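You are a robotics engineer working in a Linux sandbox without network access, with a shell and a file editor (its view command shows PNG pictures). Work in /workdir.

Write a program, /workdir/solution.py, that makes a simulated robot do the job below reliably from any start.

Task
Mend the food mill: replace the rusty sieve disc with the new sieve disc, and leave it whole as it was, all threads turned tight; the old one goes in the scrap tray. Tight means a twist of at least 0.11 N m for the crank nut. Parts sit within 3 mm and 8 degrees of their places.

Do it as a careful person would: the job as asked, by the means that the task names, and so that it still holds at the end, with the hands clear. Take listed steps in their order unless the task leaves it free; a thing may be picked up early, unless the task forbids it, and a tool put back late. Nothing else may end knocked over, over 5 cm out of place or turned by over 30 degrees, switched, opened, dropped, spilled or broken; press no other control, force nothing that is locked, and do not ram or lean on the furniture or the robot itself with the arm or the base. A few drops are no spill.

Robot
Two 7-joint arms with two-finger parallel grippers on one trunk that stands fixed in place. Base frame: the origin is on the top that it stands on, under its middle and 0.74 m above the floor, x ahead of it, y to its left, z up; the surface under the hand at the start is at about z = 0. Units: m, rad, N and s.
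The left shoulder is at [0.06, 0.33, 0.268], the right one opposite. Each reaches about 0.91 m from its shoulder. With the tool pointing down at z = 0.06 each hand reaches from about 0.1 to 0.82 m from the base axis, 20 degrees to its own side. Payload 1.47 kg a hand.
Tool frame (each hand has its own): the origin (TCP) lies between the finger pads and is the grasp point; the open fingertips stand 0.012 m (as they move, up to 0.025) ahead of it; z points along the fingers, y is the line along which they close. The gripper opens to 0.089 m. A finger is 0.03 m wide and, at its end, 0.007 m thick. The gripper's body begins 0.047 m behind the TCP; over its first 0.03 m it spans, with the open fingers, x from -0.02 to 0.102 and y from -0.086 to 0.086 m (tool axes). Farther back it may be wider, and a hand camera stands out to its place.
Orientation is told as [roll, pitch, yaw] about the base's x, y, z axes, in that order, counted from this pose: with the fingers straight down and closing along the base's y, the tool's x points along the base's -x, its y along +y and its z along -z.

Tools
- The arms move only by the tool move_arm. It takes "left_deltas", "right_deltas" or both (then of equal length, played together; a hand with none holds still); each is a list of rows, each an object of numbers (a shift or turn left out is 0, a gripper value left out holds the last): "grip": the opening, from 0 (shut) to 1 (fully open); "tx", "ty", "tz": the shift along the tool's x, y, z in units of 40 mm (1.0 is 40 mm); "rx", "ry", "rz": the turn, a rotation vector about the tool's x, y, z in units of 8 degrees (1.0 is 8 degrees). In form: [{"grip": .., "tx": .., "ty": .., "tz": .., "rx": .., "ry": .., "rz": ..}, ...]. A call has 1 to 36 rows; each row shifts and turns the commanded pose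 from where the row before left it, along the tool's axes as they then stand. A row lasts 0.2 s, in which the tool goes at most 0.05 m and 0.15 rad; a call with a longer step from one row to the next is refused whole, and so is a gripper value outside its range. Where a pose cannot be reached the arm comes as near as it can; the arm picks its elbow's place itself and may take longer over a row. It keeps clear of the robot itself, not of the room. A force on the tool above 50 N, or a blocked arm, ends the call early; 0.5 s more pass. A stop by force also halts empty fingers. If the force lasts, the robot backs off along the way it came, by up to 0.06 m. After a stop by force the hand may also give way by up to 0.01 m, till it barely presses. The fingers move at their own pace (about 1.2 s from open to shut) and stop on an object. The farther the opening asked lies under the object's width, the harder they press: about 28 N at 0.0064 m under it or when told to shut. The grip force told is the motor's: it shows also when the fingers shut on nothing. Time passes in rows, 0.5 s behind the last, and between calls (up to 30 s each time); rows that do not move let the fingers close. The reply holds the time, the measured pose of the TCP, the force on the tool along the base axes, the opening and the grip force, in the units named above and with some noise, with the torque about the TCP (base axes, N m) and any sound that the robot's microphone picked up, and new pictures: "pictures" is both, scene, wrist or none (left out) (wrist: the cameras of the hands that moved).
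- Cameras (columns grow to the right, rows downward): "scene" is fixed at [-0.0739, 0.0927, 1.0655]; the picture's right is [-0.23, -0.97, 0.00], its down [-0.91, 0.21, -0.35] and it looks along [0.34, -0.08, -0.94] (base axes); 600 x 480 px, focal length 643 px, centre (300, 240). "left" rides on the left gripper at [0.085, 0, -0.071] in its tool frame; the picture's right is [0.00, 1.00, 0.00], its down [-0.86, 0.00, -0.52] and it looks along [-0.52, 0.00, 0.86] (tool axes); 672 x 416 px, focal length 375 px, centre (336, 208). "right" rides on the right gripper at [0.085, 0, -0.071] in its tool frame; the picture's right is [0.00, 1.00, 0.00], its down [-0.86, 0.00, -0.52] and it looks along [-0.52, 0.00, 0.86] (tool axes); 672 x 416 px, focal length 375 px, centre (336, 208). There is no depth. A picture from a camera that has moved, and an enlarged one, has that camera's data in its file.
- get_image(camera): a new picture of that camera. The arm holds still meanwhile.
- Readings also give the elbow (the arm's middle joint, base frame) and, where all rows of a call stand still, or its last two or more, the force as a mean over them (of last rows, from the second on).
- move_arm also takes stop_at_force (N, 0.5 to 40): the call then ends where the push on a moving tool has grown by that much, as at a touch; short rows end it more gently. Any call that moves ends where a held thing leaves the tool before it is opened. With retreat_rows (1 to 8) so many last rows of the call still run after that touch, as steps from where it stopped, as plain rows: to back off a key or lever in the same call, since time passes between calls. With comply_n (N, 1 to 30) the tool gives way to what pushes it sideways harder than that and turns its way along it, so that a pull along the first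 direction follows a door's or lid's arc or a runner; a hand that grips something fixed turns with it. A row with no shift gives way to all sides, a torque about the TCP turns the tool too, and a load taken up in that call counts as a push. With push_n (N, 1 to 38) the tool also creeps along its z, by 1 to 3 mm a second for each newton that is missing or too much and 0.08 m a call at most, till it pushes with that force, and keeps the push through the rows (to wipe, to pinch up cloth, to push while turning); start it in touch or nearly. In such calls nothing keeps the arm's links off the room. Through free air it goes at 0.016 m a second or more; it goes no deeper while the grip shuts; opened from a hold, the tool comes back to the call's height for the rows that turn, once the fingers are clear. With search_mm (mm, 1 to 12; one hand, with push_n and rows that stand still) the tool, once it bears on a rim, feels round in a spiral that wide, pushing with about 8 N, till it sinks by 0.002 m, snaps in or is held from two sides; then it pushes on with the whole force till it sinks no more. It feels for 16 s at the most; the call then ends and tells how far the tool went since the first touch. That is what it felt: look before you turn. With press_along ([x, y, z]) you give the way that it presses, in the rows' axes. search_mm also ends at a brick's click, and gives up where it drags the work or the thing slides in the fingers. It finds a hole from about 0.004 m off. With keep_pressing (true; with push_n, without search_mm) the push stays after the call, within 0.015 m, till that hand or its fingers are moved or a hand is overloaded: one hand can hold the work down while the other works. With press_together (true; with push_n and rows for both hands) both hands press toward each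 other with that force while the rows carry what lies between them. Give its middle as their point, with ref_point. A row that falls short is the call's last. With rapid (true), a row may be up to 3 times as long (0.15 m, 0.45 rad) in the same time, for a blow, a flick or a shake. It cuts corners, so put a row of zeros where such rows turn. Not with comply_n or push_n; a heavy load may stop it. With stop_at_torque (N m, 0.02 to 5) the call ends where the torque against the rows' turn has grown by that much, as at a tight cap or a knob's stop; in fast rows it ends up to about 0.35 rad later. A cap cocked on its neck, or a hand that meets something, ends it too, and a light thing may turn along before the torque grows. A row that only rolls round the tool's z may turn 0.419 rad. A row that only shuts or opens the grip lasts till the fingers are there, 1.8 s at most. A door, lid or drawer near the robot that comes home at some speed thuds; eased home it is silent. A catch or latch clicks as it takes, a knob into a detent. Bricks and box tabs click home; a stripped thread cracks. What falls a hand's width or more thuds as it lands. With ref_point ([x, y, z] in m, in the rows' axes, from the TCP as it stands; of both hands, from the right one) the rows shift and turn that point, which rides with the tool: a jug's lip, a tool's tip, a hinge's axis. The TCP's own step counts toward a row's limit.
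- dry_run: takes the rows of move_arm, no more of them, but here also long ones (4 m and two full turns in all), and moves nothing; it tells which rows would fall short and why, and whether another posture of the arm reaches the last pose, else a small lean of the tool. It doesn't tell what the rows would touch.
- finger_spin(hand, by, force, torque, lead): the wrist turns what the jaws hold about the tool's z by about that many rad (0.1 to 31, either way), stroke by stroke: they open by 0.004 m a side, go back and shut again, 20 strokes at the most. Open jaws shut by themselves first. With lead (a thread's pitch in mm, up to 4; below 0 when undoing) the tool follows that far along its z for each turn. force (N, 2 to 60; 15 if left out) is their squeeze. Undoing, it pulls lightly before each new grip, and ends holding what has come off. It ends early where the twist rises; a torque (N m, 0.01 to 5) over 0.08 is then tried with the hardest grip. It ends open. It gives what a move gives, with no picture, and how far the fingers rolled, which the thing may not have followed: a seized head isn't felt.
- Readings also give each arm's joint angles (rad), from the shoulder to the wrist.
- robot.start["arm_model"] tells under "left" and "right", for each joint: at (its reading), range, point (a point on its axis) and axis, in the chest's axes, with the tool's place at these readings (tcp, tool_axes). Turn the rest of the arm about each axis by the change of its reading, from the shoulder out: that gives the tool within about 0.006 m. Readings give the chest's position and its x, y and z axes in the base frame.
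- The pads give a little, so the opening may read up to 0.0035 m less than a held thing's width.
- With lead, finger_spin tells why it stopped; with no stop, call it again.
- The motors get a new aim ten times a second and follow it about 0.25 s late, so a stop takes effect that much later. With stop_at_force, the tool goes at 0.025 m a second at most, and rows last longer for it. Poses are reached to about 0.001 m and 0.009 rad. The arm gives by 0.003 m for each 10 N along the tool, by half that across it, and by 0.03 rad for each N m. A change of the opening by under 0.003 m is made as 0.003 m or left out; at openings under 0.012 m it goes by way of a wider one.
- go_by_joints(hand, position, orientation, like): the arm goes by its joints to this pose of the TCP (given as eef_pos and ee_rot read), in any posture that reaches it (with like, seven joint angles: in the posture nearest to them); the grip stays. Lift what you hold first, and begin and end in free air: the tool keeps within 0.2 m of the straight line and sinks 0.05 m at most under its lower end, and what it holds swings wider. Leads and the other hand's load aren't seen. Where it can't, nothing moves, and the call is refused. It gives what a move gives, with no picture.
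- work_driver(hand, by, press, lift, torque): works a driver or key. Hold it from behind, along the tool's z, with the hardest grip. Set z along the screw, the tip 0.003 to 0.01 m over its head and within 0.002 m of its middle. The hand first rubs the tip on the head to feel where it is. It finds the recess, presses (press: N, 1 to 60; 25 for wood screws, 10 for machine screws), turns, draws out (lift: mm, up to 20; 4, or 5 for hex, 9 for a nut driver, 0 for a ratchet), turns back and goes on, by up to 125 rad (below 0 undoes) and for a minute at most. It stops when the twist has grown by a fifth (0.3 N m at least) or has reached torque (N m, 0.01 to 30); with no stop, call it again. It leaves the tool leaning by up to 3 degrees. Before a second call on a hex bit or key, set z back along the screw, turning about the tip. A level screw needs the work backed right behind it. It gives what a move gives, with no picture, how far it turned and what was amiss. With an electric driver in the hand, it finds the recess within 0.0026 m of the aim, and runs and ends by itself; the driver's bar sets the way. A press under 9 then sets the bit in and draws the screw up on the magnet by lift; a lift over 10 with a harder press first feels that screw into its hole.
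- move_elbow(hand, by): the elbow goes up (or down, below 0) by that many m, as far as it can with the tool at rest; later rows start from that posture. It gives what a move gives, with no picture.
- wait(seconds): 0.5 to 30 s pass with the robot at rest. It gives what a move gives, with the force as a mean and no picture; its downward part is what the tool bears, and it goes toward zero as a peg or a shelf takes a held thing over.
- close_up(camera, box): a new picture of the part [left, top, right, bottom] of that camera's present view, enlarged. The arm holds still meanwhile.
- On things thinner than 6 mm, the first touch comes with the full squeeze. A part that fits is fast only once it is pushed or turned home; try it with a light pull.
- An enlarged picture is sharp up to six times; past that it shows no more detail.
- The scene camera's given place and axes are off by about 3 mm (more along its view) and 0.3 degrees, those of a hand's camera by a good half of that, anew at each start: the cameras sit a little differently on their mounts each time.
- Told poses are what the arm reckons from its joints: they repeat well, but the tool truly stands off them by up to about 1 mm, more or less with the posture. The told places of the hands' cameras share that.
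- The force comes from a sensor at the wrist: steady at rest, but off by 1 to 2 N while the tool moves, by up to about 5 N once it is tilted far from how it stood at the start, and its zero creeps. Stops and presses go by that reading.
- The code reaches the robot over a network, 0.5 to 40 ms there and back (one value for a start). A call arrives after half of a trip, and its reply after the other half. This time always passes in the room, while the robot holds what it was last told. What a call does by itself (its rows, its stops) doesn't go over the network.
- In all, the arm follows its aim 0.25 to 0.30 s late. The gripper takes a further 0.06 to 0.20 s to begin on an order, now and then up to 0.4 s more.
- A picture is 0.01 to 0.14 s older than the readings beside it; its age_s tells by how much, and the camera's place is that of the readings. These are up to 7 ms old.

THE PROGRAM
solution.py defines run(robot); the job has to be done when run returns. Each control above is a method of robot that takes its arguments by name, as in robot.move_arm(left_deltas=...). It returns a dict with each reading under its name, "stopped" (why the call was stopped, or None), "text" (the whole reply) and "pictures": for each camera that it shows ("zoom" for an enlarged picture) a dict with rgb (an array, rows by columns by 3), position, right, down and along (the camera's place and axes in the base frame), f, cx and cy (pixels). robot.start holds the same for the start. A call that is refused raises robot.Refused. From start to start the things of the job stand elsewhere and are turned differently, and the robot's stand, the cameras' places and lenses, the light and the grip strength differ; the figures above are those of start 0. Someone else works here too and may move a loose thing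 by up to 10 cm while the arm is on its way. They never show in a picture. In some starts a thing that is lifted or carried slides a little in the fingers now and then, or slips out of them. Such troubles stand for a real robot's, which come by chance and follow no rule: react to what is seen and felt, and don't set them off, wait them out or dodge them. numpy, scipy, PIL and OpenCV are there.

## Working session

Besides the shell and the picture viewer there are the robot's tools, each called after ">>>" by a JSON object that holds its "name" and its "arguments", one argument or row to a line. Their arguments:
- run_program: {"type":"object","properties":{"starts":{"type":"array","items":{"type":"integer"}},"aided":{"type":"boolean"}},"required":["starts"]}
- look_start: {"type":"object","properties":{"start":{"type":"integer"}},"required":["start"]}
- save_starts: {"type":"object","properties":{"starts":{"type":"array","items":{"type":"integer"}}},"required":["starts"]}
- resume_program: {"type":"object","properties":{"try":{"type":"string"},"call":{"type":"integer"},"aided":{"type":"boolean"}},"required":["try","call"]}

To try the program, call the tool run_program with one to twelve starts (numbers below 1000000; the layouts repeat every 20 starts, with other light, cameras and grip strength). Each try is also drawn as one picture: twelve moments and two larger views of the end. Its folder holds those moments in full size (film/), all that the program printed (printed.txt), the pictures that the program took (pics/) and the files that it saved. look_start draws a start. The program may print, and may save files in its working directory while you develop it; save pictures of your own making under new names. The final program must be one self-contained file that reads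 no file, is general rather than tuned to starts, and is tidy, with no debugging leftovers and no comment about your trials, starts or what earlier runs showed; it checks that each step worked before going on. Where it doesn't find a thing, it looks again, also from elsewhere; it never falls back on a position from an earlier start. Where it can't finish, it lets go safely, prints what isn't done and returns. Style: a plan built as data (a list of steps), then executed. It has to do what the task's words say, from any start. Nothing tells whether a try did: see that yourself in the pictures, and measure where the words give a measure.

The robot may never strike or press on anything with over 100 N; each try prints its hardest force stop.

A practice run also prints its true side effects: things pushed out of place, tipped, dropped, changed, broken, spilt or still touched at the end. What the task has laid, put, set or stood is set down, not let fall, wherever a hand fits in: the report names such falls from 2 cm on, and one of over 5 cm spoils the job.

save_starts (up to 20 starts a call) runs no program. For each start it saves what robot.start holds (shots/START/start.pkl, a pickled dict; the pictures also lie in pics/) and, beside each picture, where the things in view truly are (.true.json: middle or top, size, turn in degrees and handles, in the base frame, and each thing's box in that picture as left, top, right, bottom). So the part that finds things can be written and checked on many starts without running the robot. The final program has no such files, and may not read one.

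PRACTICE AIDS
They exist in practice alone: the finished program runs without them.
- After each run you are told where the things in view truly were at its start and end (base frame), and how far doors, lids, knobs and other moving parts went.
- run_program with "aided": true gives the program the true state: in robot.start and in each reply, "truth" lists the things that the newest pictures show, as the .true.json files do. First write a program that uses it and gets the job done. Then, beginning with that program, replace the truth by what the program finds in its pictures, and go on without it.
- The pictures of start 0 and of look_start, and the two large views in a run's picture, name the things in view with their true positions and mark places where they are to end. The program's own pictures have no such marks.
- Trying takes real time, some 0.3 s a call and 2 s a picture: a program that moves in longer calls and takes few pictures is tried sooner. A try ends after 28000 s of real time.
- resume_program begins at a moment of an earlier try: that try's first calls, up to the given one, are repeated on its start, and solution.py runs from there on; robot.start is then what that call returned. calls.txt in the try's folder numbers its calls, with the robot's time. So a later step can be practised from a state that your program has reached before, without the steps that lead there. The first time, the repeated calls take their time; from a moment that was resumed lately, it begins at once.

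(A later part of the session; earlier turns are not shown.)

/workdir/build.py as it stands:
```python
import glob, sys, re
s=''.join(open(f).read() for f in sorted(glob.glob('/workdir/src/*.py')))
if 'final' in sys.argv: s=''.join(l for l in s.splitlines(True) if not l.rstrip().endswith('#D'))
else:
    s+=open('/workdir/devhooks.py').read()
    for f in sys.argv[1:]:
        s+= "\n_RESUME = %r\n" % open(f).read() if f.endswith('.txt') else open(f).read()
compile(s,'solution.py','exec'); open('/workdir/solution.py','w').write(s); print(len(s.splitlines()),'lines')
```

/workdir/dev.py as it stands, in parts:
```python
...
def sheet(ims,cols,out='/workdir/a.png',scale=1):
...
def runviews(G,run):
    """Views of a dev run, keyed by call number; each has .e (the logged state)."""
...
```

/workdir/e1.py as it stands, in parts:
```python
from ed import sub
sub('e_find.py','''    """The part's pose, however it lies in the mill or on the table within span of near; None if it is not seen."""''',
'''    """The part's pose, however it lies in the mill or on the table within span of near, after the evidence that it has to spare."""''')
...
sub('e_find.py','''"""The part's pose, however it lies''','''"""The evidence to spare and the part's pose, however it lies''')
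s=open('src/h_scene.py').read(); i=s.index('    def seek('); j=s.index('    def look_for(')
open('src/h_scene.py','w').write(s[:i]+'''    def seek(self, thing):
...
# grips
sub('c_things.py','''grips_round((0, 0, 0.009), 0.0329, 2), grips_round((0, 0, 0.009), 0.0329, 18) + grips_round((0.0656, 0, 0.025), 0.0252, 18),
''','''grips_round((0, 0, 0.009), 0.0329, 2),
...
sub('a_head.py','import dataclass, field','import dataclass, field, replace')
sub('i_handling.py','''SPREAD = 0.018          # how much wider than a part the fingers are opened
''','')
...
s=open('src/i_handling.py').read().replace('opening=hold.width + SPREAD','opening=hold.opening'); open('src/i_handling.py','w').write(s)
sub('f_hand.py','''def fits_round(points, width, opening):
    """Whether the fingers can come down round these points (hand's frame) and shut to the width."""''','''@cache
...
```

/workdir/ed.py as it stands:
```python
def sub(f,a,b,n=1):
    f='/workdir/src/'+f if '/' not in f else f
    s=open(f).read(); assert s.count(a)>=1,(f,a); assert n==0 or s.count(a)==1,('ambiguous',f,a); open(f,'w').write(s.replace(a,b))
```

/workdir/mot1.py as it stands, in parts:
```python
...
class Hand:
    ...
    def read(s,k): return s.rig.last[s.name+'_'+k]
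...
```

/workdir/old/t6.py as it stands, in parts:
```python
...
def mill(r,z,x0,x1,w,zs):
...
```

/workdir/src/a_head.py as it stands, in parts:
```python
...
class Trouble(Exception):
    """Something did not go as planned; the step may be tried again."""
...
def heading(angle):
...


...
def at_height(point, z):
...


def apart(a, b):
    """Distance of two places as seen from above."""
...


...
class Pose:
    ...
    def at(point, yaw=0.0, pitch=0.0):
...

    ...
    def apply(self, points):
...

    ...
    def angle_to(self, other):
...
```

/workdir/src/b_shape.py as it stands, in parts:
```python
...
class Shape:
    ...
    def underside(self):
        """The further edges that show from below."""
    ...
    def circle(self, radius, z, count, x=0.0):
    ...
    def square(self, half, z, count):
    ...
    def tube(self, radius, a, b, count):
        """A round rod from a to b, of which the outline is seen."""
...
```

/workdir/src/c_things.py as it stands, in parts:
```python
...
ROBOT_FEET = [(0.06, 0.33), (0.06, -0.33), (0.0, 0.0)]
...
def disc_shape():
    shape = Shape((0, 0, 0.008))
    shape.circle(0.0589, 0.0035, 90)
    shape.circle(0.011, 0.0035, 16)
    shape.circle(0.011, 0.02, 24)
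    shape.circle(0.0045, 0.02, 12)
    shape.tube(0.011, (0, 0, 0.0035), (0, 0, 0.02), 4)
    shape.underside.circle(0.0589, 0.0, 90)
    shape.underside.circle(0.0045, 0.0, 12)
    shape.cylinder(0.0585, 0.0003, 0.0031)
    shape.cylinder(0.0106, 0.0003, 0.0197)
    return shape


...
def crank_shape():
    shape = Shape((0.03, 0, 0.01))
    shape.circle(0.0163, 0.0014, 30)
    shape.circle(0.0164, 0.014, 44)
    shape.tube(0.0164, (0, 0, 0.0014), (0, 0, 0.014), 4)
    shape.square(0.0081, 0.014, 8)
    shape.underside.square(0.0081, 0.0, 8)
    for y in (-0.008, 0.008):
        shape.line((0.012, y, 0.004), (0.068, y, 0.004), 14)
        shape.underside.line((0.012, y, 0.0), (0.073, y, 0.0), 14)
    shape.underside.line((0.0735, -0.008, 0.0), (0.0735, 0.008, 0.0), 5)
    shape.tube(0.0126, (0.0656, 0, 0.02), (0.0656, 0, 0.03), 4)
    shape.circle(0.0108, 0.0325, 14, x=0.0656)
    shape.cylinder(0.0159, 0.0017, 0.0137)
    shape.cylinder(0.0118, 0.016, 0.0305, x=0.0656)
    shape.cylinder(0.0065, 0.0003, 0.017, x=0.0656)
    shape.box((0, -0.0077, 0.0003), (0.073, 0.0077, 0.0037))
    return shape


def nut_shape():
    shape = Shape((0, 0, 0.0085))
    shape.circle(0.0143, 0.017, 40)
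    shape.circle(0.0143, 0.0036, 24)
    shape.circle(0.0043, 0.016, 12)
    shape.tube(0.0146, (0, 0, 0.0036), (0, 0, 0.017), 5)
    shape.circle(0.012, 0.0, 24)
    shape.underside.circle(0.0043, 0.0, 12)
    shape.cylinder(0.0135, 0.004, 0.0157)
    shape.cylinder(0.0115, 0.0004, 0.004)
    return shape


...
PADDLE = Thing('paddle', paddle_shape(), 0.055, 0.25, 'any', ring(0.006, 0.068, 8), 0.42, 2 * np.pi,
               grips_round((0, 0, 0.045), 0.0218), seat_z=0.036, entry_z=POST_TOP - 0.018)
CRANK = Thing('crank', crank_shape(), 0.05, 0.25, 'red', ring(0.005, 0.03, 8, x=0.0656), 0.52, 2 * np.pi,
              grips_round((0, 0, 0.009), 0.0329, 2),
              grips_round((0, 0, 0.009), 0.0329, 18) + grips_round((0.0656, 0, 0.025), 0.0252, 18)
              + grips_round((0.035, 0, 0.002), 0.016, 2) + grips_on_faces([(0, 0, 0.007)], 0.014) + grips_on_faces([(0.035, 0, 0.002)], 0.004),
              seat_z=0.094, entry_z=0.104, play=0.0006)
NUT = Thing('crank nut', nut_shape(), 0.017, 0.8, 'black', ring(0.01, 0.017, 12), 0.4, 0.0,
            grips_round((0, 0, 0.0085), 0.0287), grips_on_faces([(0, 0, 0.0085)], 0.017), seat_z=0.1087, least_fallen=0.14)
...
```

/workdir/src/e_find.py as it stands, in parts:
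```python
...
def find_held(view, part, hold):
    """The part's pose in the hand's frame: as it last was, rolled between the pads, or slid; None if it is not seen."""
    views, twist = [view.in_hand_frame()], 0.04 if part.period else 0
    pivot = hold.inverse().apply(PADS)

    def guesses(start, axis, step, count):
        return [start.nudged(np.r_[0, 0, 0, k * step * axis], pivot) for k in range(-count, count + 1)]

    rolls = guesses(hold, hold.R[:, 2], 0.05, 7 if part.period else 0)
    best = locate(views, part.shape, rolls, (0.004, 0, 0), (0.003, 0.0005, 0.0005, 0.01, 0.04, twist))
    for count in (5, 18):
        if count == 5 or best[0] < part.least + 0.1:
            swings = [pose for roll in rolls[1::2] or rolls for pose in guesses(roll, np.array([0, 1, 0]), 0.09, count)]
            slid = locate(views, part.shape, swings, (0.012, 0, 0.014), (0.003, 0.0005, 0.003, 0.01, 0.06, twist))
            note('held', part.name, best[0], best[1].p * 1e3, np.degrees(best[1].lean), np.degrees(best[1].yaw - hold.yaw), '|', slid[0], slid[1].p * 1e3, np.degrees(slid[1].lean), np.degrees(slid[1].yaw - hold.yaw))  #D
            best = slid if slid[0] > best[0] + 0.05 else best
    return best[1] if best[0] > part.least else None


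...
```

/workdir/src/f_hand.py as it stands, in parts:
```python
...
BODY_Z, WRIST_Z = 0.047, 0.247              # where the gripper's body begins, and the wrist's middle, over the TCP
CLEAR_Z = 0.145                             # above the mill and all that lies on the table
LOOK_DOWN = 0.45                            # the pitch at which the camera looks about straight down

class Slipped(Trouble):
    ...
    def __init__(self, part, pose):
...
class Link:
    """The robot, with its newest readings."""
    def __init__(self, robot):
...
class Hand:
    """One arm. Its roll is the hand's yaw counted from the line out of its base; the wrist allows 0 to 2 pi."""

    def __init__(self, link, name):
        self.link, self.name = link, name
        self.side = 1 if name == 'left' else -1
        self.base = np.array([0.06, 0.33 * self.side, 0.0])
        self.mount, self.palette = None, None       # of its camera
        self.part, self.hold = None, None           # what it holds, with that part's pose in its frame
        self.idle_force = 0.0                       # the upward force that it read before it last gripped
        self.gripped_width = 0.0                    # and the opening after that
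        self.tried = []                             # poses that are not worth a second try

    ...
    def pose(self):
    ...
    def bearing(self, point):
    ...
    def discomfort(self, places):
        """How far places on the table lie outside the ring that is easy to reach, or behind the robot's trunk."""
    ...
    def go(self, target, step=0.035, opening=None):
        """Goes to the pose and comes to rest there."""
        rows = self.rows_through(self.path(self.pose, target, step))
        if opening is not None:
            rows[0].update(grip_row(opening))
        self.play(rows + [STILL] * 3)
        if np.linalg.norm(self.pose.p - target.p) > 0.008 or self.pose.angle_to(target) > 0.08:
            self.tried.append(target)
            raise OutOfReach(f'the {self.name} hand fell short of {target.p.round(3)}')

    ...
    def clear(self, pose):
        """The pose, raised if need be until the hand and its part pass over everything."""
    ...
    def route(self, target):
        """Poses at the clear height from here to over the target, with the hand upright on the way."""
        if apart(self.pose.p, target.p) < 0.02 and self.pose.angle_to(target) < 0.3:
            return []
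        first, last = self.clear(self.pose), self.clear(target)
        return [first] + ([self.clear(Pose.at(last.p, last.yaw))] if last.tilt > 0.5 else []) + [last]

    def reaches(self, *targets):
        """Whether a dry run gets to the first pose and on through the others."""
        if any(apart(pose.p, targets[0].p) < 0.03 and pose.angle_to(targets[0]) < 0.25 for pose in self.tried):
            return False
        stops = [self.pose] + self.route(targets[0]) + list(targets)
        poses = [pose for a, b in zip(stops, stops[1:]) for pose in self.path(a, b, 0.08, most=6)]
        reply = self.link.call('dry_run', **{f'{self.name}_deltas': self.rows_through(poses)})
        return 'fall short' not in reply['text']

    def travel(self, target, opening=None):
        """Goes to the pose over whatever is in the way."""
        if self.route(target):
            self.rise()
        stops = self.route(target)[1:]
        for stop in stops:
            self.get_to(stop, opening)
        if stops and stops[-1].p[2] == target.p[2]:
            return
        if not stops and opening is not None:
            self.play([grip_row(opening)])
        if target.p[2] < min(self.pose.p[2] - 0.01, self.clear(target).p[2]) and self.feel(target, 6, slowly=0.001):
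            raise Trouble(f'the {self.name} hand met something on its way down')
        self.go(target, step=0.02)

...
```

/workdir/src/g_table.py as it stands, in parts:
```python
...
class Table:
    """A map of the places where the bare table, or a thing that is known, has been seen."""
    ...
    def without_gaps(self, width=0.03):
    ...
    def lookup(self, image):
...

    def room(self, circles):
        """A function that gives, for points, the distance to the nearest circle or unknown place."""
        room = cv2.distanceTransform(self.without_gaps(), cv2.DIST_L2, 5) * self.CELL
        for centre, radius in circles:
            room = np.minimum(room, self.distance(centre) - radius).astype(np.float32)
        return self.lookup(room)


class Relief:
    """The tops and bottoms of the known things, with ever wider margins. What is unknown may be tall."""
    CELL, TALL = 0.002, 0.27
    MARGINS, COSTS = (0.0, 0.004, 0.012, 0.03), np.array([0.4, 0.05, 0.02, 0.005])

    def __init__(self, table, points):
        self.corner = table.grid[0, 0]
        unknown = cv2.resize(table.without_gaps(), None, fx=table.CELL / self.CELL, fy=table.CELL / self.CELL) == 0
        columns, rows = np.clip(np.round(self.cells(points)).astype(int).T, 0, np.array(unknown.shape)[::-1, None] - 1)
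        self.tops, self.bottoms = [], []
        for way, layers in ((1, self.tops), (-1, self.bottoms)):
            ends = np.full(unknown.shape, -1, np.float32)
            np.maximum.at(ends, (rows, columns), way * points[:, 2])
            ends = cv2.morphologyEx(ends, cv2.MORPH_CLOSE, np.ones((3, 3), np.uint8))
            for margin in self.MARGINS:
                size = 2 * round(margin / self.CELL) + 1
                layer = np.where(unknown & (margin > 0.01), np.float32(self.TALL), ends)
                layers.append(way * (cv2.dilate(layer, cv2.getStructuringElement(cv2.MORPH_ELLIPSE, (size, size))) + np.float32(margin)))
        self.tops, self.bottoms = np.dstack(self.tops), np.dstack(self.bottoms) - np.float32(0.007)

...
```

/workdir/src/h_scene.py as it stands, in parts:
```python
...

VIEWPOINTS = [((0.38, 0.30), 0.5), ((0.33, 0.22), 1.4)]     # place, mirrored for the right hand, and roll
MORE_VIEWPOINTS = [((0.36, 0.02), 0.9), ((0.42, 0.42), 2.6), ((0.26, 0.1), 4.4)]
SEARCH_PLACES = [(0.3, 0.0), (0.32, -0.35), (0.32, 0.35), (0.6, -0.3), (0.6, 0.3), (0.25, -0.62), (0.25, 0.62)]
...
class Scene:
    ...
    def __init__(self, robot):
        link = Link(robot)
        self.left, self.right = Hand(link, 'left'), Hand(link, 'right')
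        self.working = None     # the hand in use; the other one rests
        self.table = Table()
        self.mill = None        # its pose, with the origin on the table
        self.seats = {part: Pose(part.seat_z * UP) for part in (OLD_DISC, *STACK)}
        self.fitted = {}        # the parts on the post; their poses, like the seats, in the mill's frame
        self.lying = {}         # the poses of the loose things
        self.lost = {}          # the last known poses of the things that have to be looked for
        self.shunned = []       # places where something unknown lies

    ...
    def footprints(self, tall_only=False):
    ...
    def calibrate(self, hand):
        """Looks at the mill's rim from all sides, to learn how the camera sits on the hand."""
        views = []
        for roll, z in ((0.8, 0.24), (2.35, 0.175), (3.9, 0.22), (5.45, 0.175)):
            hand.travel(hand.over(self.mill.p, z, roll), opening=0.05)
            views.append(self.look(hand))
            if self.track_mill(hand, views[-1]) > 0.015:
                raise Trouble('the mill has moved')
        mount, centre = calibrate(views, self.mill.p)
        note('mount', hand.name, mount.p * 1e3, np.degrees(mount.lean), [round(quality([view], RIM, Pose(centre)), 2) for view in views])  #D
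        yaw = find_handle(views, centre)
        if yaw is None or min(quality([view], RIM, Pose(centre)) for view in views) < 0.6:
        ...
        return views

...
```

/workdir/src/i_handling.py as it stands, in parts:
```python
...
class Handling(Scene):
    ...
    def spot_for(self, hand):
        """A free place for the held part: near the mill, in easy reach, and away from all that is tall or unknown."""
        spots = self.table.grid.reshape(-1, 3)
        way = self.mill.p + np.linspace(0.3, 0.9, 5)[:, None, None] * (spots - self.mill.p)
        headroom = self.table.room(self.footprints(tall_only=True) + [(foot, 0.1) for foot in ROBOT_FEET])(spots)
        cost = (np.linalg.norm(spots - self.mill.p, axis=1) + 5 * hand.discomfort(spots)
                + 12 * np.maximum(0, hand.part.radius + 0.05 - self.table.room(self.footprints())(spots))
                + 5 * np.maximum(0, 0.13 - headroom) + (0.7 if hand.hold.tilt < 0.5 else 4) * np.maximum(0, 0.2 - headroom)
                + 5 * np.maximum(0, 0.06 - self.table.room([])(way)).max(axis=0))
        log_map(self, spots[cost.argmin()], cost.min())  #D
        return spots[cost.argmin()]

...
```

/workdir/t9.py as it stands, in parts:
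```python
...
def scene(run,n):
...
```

View /workdir/a.png

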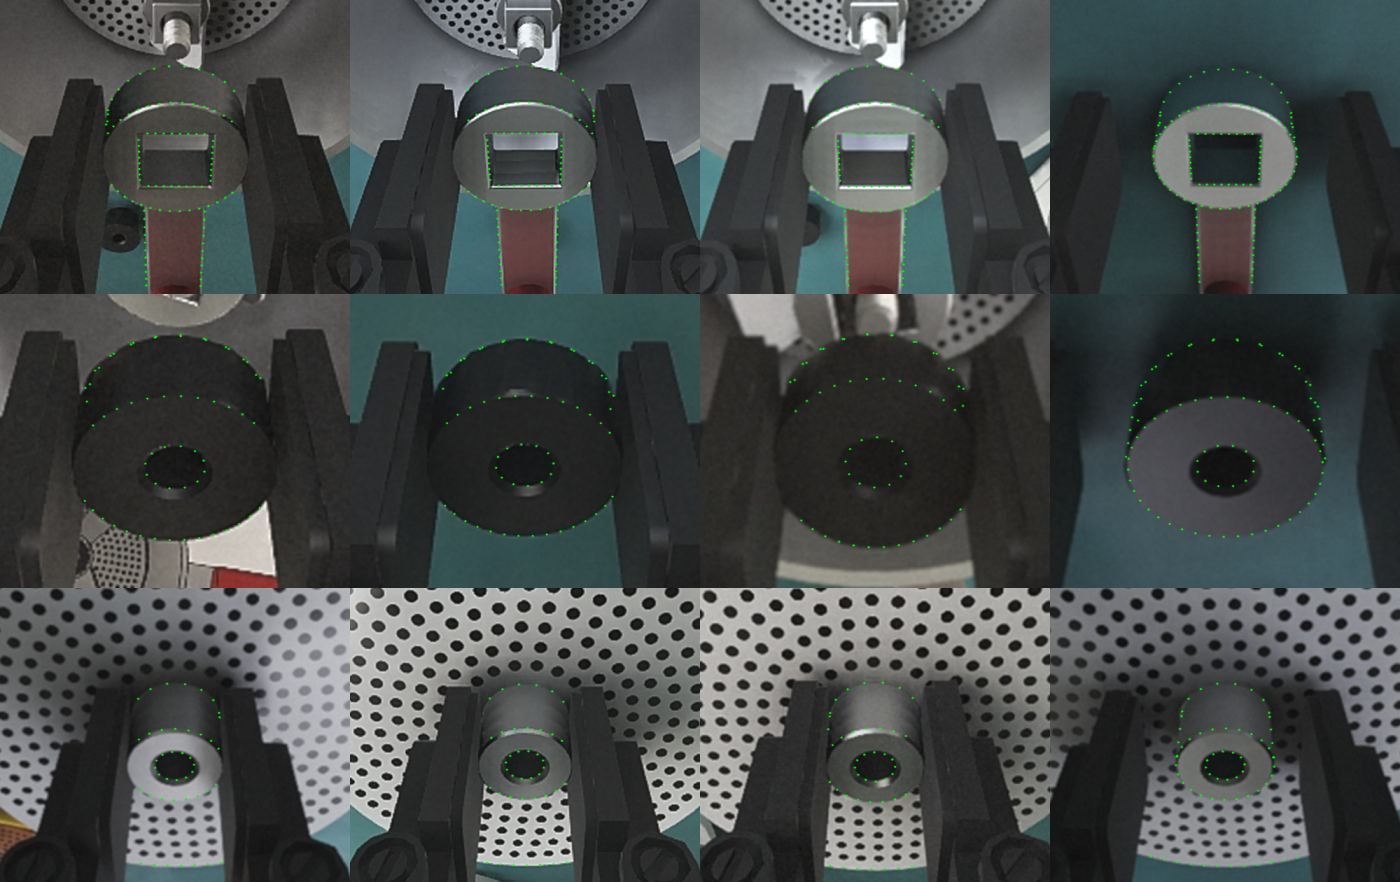

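```bash
cd /workdir && python3 - <<'E'
from ed import sub
sub('c_things.py',"""    shape.square(0.0081, 0.014, 8)
    shape.underside.square(0.0081, 0.0, 8)""","""    shape.square(0.008, 0.014, 8)
    shape.underside.square(0.008, 0.0, 8)""")
sub('c_things.py',"""    shape.tube(0.0126, (0.0656, 0, 0.02), (0.0656, 0, 0.03), 4)
    shape.circle(0.0108, 0.0325, 14, x=0.0656)""","""    shape.tube(0.0128, (0.066, 0, 0.02), (0.066, 0, 0.03), 4)
    shape.circle(0.0114, 0.0327, 14, x=0.066)""")
s=open('src/c_things.py').read().replace('0.0656','0.066').replace('shape.circle(0.0589, 0.0035, 90)','shape.circle(0.059, 0.0034, 90)').replace('underside.circle(0.0589','underside.circle(0.059')
open('src/c_things.py','w').write(s)
sub('c_things.py',"""    shape.circle(0.011, 0.0035, 16)
    shape.circle(0.011, 0.02, 24)
    shape.circle(0.0045, 0.02, 12)
    shape.tube(0.011, (0, 0, 0.0035), (0, 0, 0.02), 4)""","""    shape.circle(0.0109, 0.0036, 16)
    shape.circle(0.0109, 0.02, 24)
    shape.circle(0.0044, 0.02, 12)
    shape.tube(0.0109, (0, 0, 0.0036), (0, 0, 0.02), 4)""")
sub('c_things.py',"""    shape.circle(0.0043, 0.016, 12)
""","""    shape.circle(0.0043, 0.016, 10)
    shape.circle(0.0053, 0.017, 10)
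""")
sub('e_find.py',"best = slid if slid[0] > best[0] + 0.05 else best","best = slid if slid[0] > best[0] + 0.04 + 0.1 * min(0.6, slid[1].angle_to(best[1])) else best")
# routing
sub('f_hand.py',"""LOOK_DOWN = 0.45 ""","""TALL, HAND_RADIUS = 0.27, 0.135             # how high an unknown thing may be, and how far the gripper's body stands out
LOOK_DOWN = 0.45 """)
sub('f_hand.py',"""    def __init__(self, link, name):
        self.link, self.name = link, name""","""    def __init__(self, link, name, table):
        self.link, self.name, self.table = link, name, table""")
sub('f_hand.py',"""        first, last = self.clear(self.pose), self.clear(target)
        return [first] + ([self.clear(Pose.at(last.p, last.yaw))] if last.tilt > 0.5 else []) + [last]
""","""        first, last = self.clear(self.pose), self.clear(target)
        ending = ([self.clear(Pose.at(last.p, last.yaw))] if last.tilt > 0.5 else []) + [last]
        return [first] + self.detour(first, ending[0]) + ending

    def detour(self, a, b):
        \"\"\"Poses between a and b that draw the hand up and in from what may be tall; none if the straight way is free.\"\"\"
        room = self.table.headroom()
        if min(a.p[2], b.p[2]) > TALL + 0.05 or room(np.linspace(a.p, b.p, 20)).min() > HAND_RADIUS:
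            return []
        rays = np.array([heading(angle) for angle in np.linspace(self.bearing(a.p), self.bearing(b.p), 20)])
        reach = max(np.arange(0.7, 0.27, -0.02), key=lambda reach: min(HAND_RADIUS, room(self.base + reach * rays).min()))
        high = [Pose(at_height(pose.p, max(pose.p[2], TALL - BODY_Z + 0.01)), pose.R) for pose in (a, b)]
        drawn = [Pose(pose.p - max(0.0, apart(pose.p, self.base) - reach) * ray, pose.R) for pose, ray in zip(high, rays[[0, -1]])]
        stops = [a, high[0], *drawn, high[1], b]
        return [pose for before, pose in zip(stops, stops[1:-1]) if np.linalg.norm(pose.p - before.p) > 0.01 or pose.angle_to(before) > 0.1]
""")
sub('f_hand.py',"""            raise Trouble(f'the {self.name} hand met something on its way down')""","""            self.tried.append(target)
            raise Trouble(f'the {self.name} hand met something on its way down')""")
sub('g_table.py',"""    def room(self, circles):""","""    def headroom(self):
        \"\"\"A function that gives, for points, the distance to the nearest large unknown place but the robot's own stand.\"\"\"
        known = self.without_gaps(0.07) | (self.grid[..., 0] < 0.16)
        return self.lookup(cv2.distanceTransform(known, cv2.DIST_L2, 5) * self.CELL)

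    def room(self, circles):""")
sub('g_table.py',"    CELL, TALL = 0.002, 0.27\n","    CELL = 0.002\n")
sub('g_table.py',"np.float32(self.TALL)","np.float32(TALL)")
sub('h_scene.py',"""        link = Link(robot)
        self.left, self.right = Hand(link, 'left'), Hand(link, 'right')
        self.working = None     # the hand in use; the other one rests
        self.table = Table()
""","""        link, self.table = Link(robot), Table()
        self.left, self.right = Hand(link, 'left', self.table), Hand(link, 'right', self.table)
        self.working = None     # the hand in use; the other one rests
""")
E
cat > t16.py <<'E'
# headroom map at a call, with the leaflet's true footprint
from t9 import *
ims=[]
for a in sys.argv[1:]:
    run,n=a.split(':'); job,vs=scene(run,int(n)); T=job.table; V=runviews(G,run)
    r=T.headroom()(T.grid); im=np.dstack([T.known*120+(r>HAND_RADIUS)*100]*3).astype(np.uint8); im[r==0]=(90,0,0)
    im=cv2.resize(im,None,fx=4,fy=4,interpolation=cv2.INTER_NEAREST); px=lambda p:tuple(((np.array(p)[:2]-T.grid[0,0,:2])/T.CELL*4+2).astype(int).tolist())
    t=next((e[0]['truth']['leaflet'] for e in V.E.values() if 'leaflet' in e[0]['truth']),None)
    if t: cv2.polylines(im,[np.array([px(q) for q in Pose.at(t['centre'],np.radians(t['yaw'])).apply([(.21,.096,0),(.21,-.096,0),(-.21,-.096,0),(-.21,.096,0)])])],True,(255,255,0))
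    for c,rad in job.footprints(): cv2.circle(im,px(c),int(rad*400),(0,160,255))
    ims.append(np.ascontiguousarray(im.transpose(1,0,2)[::-1,::-1]))
sheet(ims,3,scale=.66)
E
python3 t16.py 037_start41:74 037_start41:206 037_start45:74 037_start48:74 037_start40:74 037_start57:74 037_start43:74 037_start44:74 037_start46:74
```

```text
(no output)
```

View /workdir/a.png

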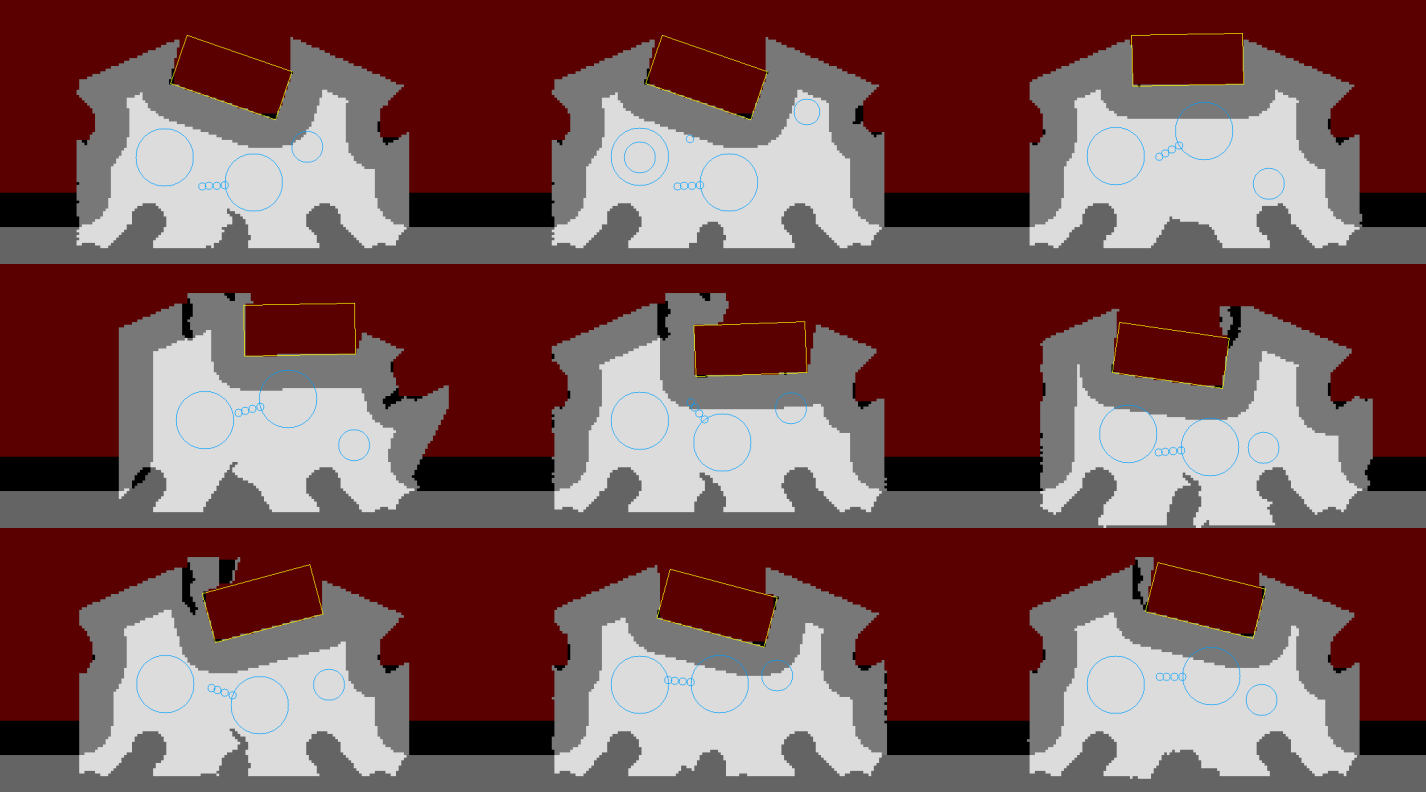

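```bash
cd /workdir && python3 - <<'E'
from ed import sub
sub('g_table.py',"unknown & (margin > 0.01)","unknown & (margin > 0)")
sub('i_handling.py',"""        way = self.mill.p + np.linspace(0.3, 0.9, 5)[:, None, None] * (spots - self.mill.p)
        headroom = self.table.room(self.footprints(tall_only=True) + [(foot, 0.1) for foot in ROBOT_FEET])(spots)
        cost = (np.linalg.norm(spots - self.mill.p, axis=1) + 5 * hand.discomfort(spots)
                + 12 * np.maximum(0, hand.part.radius + 0.05 - self.table.room(self.footprints())(spots))
                + 5 * np.maximum(0, 0.13 - headroom) + (0.7 if hand.hold.tilt < 0.5 else 4) * np.maximum(0, 0.2 - headroom)
                + 5 * np.maximum(0, 0.06 - self.table.room([])(way)).max(axis=0))
""","""        way = self.mill.p + np.linspace(0.2, 1.0, 6)[:, None, None] * (spots - self.mill.p)
        room, headroom = self.table.room(self.footprints())(spots), self.table.headroom()(way)
        hand_room = self.table.room(self.footprints(tall_only=True) + [(foot, 0.1) for foot in ROBOT_FEET])(spots)
        lacks = [(12, hand.part.radius + 0.05 - room), (5, 0.13 - hand_room), (0.7 if hand.hold.tilt < 0.5 else 4, 0.2 - hand_room),
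                 (2, HAND_RADIUS + 0.1 - headroom[-1]), (3, HAND_RADIUS + 0.01 - headroom.min(axis=0))]
        cost = np.linalg.norm(spots - self.mill.p, axis=1) + 5 * hand.discomfort(spots) + sum(weight * np.maximum(0, lack) for weight, lack in lacks)
""")
s=open('t16.py').read()
s=s.replace("    for c,rad in job.footprints()","""    G['log_map']=lambda *a:0
    for part in (NUT,CRANK,PADDLE):
        job.right.part,job.right.hold=part,Pose(); sp=job.spot_for(job.right); job.lying[part]=Pose(sp-part.shape.middle*(1,1,0))
    for c,rad in job.footprints()""")
open('t16.py','w').write(s)
E
python3 t16.py 037_start41:74 035_start7:74 037_start45:74 037_start48:74 037_start40:74 037_start57:74 037_start43:74 037_start44:74 037_start46:74 035_start11:74 035_start12:74 035_start18:74
```

```text
(no output)
```

View /workdir/a.png

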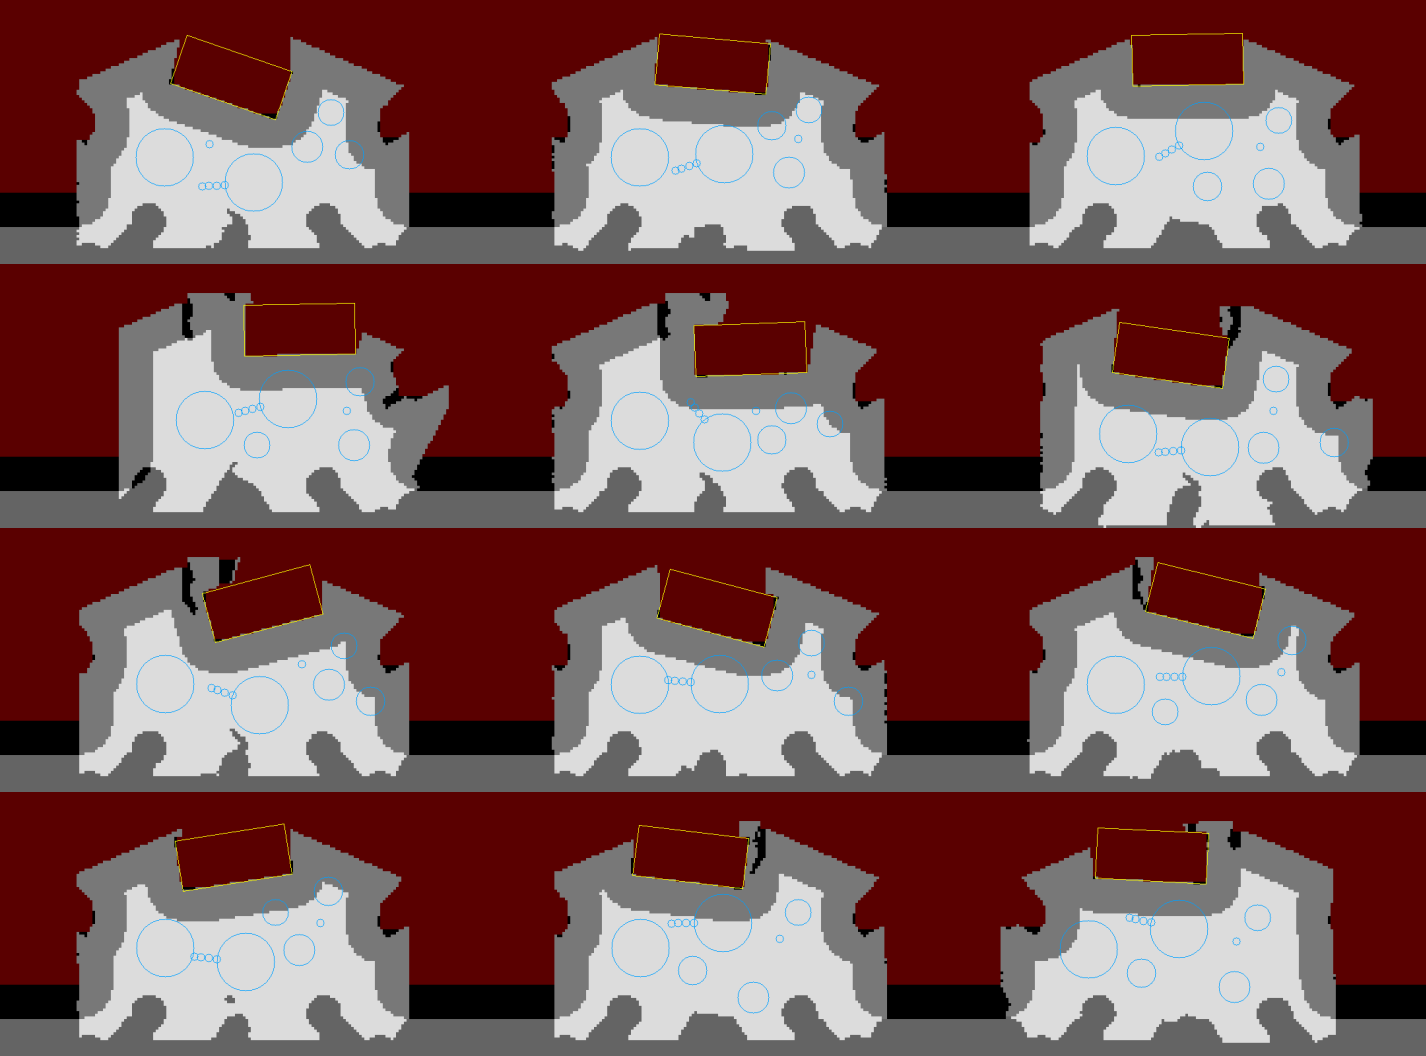

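```bash
cd /workdir && python3 - <<'E'
from ed import sub
sub('h_scene.py',"""VIEWPOINTS = [((0.38, 0.30), 0.5), ((0.33, 0.22), 1.4)]     # place, mirrored for the right hand, and roll
MORE_VIEWPOINTS = [((0.36, 0.02), 0.9), ((0.42, 0.42), 2.6), ((0.26, 0.1), 4.4)]""","""VIEWPOINTS = [((0.38, 0.30), 0.5), ((0.33, 0.22), 1.4), ((0.38, 0.5), 2.6)]     # place, mirrored for the right hand, and roll
MORE_VIEWPOINTS = [((0.36, 0.02), 0.9), ((0.26, 0.1), 4.4)]""")
sub('h_scene.py',"""        views = []
        for roll, z in ((0.8, 0.24), (2.35, 0.175), (3.9, 0.22), (5.45, 0.175)):""","""        views = []
        for roll, z in ((0.8, 0.24), (2.35, 0.175), (3.9, 0.22), (5.45, 0.175)):""")
E
python3 build.py xdrop.py
```

```text
2223 lines
```

>>> {"name": "run_program", "arguments": {
  "starts": [1,3,5,6,8,9],
  "aided": true
}}

```text
start 1: the program ran to its end; ended at 1144 s after 558 calls; force stops 0; side effects: none; picture: runs/038_start1/film.png
truly, at the start (base frame, m): food mill bowl middle [0.208, -0.015, 0.059], turned -85.0 degrees; sieve disc middle [0.336, -0.268, 0.01], turned 176.0 degrees; mill paddle middle [0.203, -0.075, 0.07], turned -85.0 degrees; mill crank middle [0.206, -0.099, 0.11], turned -85.0 degrees; crank nut middle [0.203, -0.066, 0.117], turned -85.0 degrees; rusty sieve disc middle [0.203, -0.066, 0.042], turned -85.0 degrees; scrap tray inside top [0.3, 0.27, 0.004], turned -90.0 degrees; leaflet middle [0.601, 0.019, 0.133], turned -109.0 degrees; scrap tray middle [0.3, 0.27, 0.01], turned -90.0 degrees
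truly, at the end (base frame, m): food mill bowl middle [0.209, -0.016, 0.059], turned -85.0 degrees; sieve disc middle [0.205, -0.068, 0.042], turned -70.0 degrees; mill paddle middle [0.206, -0.076, 0.07], turned -86.0 degrees; mill crank middle [0.207, -0.099, 0.11], turned -87.0 degrees; crank nut middle [0.205, -0.068, 0.117], turned -113.0 degrees; rusty sieve disc middle [0.299, 0.272, 0.014], turned -59.0 degrees; scrap tray inside top [0.3, 0.27, 0.004], turned -90.0 degrees
[125] FORCED DROP paddle 0.72
[126] SOUND thud
[127] lift the paddle out and lay it aside: the paddle slipped out of the fingers
[227] FORCED DROP rusty sieve disc 0.15
[229] put the rusty disc in the scrap tray: the rusty sieve disc slipped out of the fingers
[305] FORCED DROP new sieve disc 0.62
[307] put the new disc in: the new sieve disc slipped out of the fingers
[390] FORCED DROP crank 0.37
[391] SOUND thud
[392] put the crank back: the crank slipped out of the fingers
[469] put the crank back: the crank cannot be brought true over the post
[558] The mill is mended.

start 3: the program ran to its end; ended at 1839 s after 985 calls; force stops 0; side effects: none; picture: runs/038_start3/film.png
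truly, at the start (base frame, m): food mill bowl middle [0.247, -0.044, 0.059], turned -110.0 degrees; sieve disc middle [0.303, -0.353, 0.01], turned -136.0 degrees; mill paddle middle [0.219, -0.097, 0.07], turned -110.0 degrees; mill crank middle [0.211, -0.119, 0.11], turned -110.0 degrees; crank nut middle [0.222, -0.089, 0.117], turned -110.0 degrees; rusty sieve disc middle [0.222, -0.089, 0.042], turned -110.0 degrees; leaflet middle [0.608, -0.1, 0.133], turned -75.0 degrees; scrap tray middle [0.3, 0.27, 0.01], turned -90.0 degrees
truly, at the end (base frame, m): food mill bowl middle [0.246, -0.042, 0.059], turned -110.0 degrees; sieve disc middle [0.221, -0.088, 0.042], turned -61.0 degrees; mill paddle middle [0.218, -0.096, 0.07], turned -110.0 degrees; mill crank middle [0.209, -0.12, 0.106], turned -110.0 degrees; crank nut middle [0.341, -0.33, 0.009], turned 16.0 degrees; rusty sieve disc middle [0.3, 0.272, 0.014], turned -93.0 degrees; scrap tray inside top [0.3, 0.271, 0.004], turned -90.0 degrees
[83] FORCED DROP crank nut 0.95
[84] SOUND thud
[85] undo the crank nut and lay it aside: the crank nut slipped out of the fingers
[191] FORCED DROP crank 0.21
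[192] SOUND thud
[193] lift the crank off and lay it aside: the crank slipped out of the fingers
[212] lift the crank off and lay it aside: the hand met something on its way to the crank
[298] put the rusty disc in the scrap tray: the rusty sieve disc slipped out of the fingers
[315] put the rusty disc in the scrap tray: the rusty sieve disc slipped out of the fingers
[335] SOUND thud
[335] put the rusty disc in the scrap tray: the rusty sieve disc slipped out of the fingers
[428] FORCED DROP paddle 0.11
[429] SOUND thud
[430] put the paddle back: the paddle slipped out of the fingers
[455] put the paddle back: the paddle cannot be brought true over the post
[487] put the paddle back: the paddle cannot be brought true over the post
[569] FORCED DROP crank nut 0.86
[570] SOUND thud
[571] start the crank nut on its thread: the crank nut slipped out of the fingers
[631] SOUND thud
[631] start the crank nut on its thread: the paddle slipped out of the fingers
[754] start the crank nut on its thread: the thread does not take
[783] start the crank nut on its thread: go_by_joints was refused: it found no way there; nothing moved
[805] start the crank nut on its thread: go_by_joints was refused: it found no way there; nothing moved
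[827] start the crank nut on its thread: go_by_joints was refused: it found no way there; nothing moved
[849] start the crank nut on its thread: go_by_joints was refused: it found no way there; nothing moved
[871] start the crank nut on its thread: go_by_joints was refused: it found no way there; nothing moved
[893] start the crank nut on its thread: go_by_joints was refused: it found no way there; nothing moved
[916] start the crank nut on its thread: go_by_joints was refused: it found no way there; nothing moved
[938] start the crank nut on its thread: go_by_joints was refused: it found no way there; nothing moved
[960] start the crank nut on its thread: go_by_joints was refused: it found no way there; nothing moved
[976] Not done: start the crank nut on its thread; turn the crank nut tight; check that the mill is whole; take the hands clear

start 5: the program ran to its end; ended at 2162 s after 1029 calls; force stops 1, the hardest at 50 N; side effects: none; picture: runs/038_start5/film.png
truly, at the start (base frame, m): food mill bowl middle [0.38, -0.017, 0.059], turned -60.0 degrees; mill paddle middle [0.402, -0.074, 0.07], turned -60.0 degrees; mill crank middle [0.414, -0.094, 0.11], turned -60.0 degrees; crank nut middle [0.398, -0.066, 0.117], turned -60.0 degrees; rusty sieve disc middle [0.398, -0.066, 0.042], turned -60.0 degrees; scrap tray inside top [0.3, 0.27, 0.004], turned -90.0 degrees; leaflet middle [0.668, -0.004, 0.133], turned -89.0 degrees; scrap tray middle [0.3, 0.27, 0.01], turned -90.0 degrees
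truly, at the end (base frame, m): food mill bowl middle [0.378, -0.016, 0.059], turned -63.0 degrees; sieve disc middle [0.394, -0.065, 0.042], turned 22.0 degrees; mill paddle middle [0.397, -0.073, 0.07], turned -65.0 degrees; mill crank middle [0.408, -0.094, 0.111], turned -66.0 degrees; crank nut middle [0.394, -0.066, 0.117], turned -58.0 degrees; rusty sieve disc middle [0.3, 0.269, 0.014], turned -22.0 degrees; scrap tray inside top [0.3, 0.27, 0.004], turned -90.0 degrees
[97] FORCED DROP crank 0.12
[99] lift the crank off and lay it aside: the crank slipped out of the fingers
[271] FORCED DROP new sieve disc 0.77
[273] put the new disc in: the new sieve disc slipped out of the fingers
[343] FORCED DROP paddle 0.11
[344] SOUND thud
[345] put the paddle back: the paddle slipped out of the fingers
[391] FORCED DROP crank 0.57
[392] SOUND thud
[393] put the crank back: the crank slipped out of the fingers
[423] put the crank back: the crank cannot be brought true over the post
[473] FORCED DROP crank nut 0.88
[475] start the crank nut on its thread: the crank nut slipped out of the fingers
[587] start the crank nut on its thread: stopped in row 3 (right hand): the force on the tool passed its limit at 50 N (the readings are from after the stop); the commanded pose is now the measured one
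[1027] The mill is mended.

start 6: the program ran to its end; ended at 898 s after 445 calls; force stops 0; side effects: none; picture: runs/038_start6/film.png
truly, at the start (base frame, m): food mill bowl middle [0.342, -0.044, 0.059], turned -89.0 degrees; sieve disc middle [0.241, -0.284, 0.01], turned -93.0 degrees; mill paddle middle [0.334, -0.104, 0.07], turned -89.0 degrees; mill crank middle [0.335, -0.127, 0.11], turned -89.0 degrees; crank nut middle [0.334, -0.095, 0.117], turned -89.0 degrees; rusty sieve disc middle [0.334, -0.095, 0.042], turned -89.0 degrees; scrap tray inside top [0.3, 0.27, 0.004], turned -90.0 degrees; leaflet middle [0.621, -0.071, 0.133], turned -104.0 degrees
truly, at the end (base frame, m): food mill bowl middle [0.34, -0.047, 0.059], turned -91.0 degrees; sieve disc middle [0.332, -0.099, 0.042], turned -42.0 degrees; mill paddle middle [0.331, -0.107, 0.07], turned -93.0 degrees; mill crank middle [0.33, -0.13, 0.111], turned -95.0 degrees; crank nut middle [0.332, -0.099, 0.117], turned -94.0 degrees; rusty sieve disc middle [0.299, 0.272, 0.014], turned -42.0 degrees; scrap tray inside top [0.3, 0.27, 0.004], turned -90.0 degrees
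[231] FORCED DROP paddle 0.0
[232] SOUND thud
[233] put the paddle back: the paddle slipped out of the fingers
[309] FORCED DROP crank 0.07
[310] SOUND thud
[311] put the crank back: the crank slipped out of the fingers
[445] The mill is mended.

start 8: the program ran to its end; ended at 721 s after 325 calls; force stops 0; side effects: mill sieve old was dropped, not set down; picture: runs/038_start8/film.png
truly, at the start (base frame, m): food mill bowl middle [0.379, -0.146, 0.059], turned -75.0 degrees; sieve disc middle [0.209, -0.45, 0.01], turned -15.0 degrees; mill paddle middle [0.386, -0.206, 0.07], turned -75.0 degrees; mill crank middle [0.393, -0.228, 0.11], turned -75.0 degrees; crank nut middle [0.384, -0.197, 0.117], turned -75.0 degrees; rusty sieve disc middle [0.384, -0.197, 0.042], turned -75.0 degrees; scrap tray inside top [0.3, 0.12, 0.004], turned -90.0 degrees; scrap tray middle [0.3, 0.12, 0.01], turned -90.0 degrees; leaflet middle [0.647, -0.24, 0.133], turned -89.0 degrees
truly, at the end (base frame, m): food mill bowl middle [0.379, -0.145, 0.059], turned -75.0 degrees; sieve disc middle [0.319, -0.419, 0.01], turned -45.0 degrees; mill paddle middle [0.486, -0.546, 0.034], turned -83.0 degrees; mill crank middle [0.252, -0.063, 0.017], turned -98.0 degrees; crank nut middle [0.36, -0.527, 0.009], turned 171.0 degrees; rusty sieve disc middle [0.301, 0.123, 0.014], turned -50.0 degrees; scrap tray inside top [0.301, 0.12, 0.004], turned -90.0 degrees
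[102] FORCED DROP crank 0.76
[103] SOUND thud
[104] lift the crank off and lay it aside: the crank slipped out of the fingers
[121] FORCED DROP paddle 0.98
[122] SOUND thud
[123] lift the paddle out and lay it aside: the paddle slipped out of the fingers
[162] FORCED DROP rusty sieve disc 0.74
[163] SOUND thud
[164] put the rusty disc in the scrap tray: the rusty sieve disc slipped out of the fingers
[239] FORCED DROP new sieve disc 0.56
[241] put the new disc in: the new sieve disc slipped out of the fingers
[255] put the new disc in: there is no way to take the new sieve disc
[262] put the new disc in: there is no way to take the new sieve disc
[269] put the new disc in: there is no way to take the new sieve disc
[276] put the new disc in: there is no way to take the new sieve disc
[283] put the new disc in: there is no way to take the new sieve disc
[290] put the new disc in: there is no way to take the new sieve disc
[297] put the new disc in: there is no way to take the new sieve disc
[304] put the new disc in: there is no way to take the new sieve disc
[311] put the new disc in: there is no way to take the new sieve disc
[318] put the new disc in: there is no way to take the new sieve disc
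[325] put the new disc in: there is no way to take the new sieve disc
[325] Not done: put the new disc in; put the paddle back; put the crank back; start the crank nut on its thread; turn the crank nut tight; check that the mill is whole; take the hands clear

start 9: the program ran to its end; ended at 1000 s after 470 calls; force stops 0; side effects: none; picture: runs/038_start9/film.png
truly, at the start (base frame, m): food mill bowl middle [0.321, -0.017, 0.059], turned -90.0 degrees; sieve disc middle [0.227, -0.27, 0.01], turned -167.0 degrees; mill paddle middle [0.313, -0.077, 0.07], turned -90.0 degrees; mill crank middle [0.313, -0.1, 0.11], turned -90.0 degrees; crank nut middle [0.313, -0.068, 0.117], turned -90.0 degrees; rusty sieve disc middle [0.313, -0.068, 0.042], turned -90.0 degrees; scrap tray inside top [0.25, 0.32, 0.004], turned -90.0 degrees; leaflet middle [0.585, 0.006, 0.133], turned -99.0 degrees; scrap tray middle [0.25, 0.32, 0.01], turned -90.0 degrees
truly, at the end (base frame, m): food mill bowl middle [0.323, -0.019, 0.059], turned -90.0 degrees; sieve disc middle [0.314, -0.071, 0.042], turned -30.0 degrees; mill paddle middle [0.314, -0.079, 0.07], turned -94.0 degrees; mill crank middle [0.312, -0.102, 0.11], turned -96.0 degrees; crank nut middle [0.314, -0.071, 0.117], turned -84.0 degrees; rusty sieve disc middle [0.251, 0.323, 0.014], turned -63.0 degrees; scrap tray inside top [0.25, 0.32, 0.004], turned -90.0 degrees
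[83] FORCED DROP crank nut 0.63
[84] SOUND thud
[85] undo the crank nut and lay it aside: the crank nut slipped out of the fingers
[220] FORCED DROP rusty sieve disc 0.07
[222] put the rusty disc in the scrap tray: the rusty sieve disc slipped out of the fingers
[326] FORCED DROP paddle 0.0
[327] SOUND thud
[328] put the paddle back: the paddle slipped out of the fingers
[470] The mill is mended.
```

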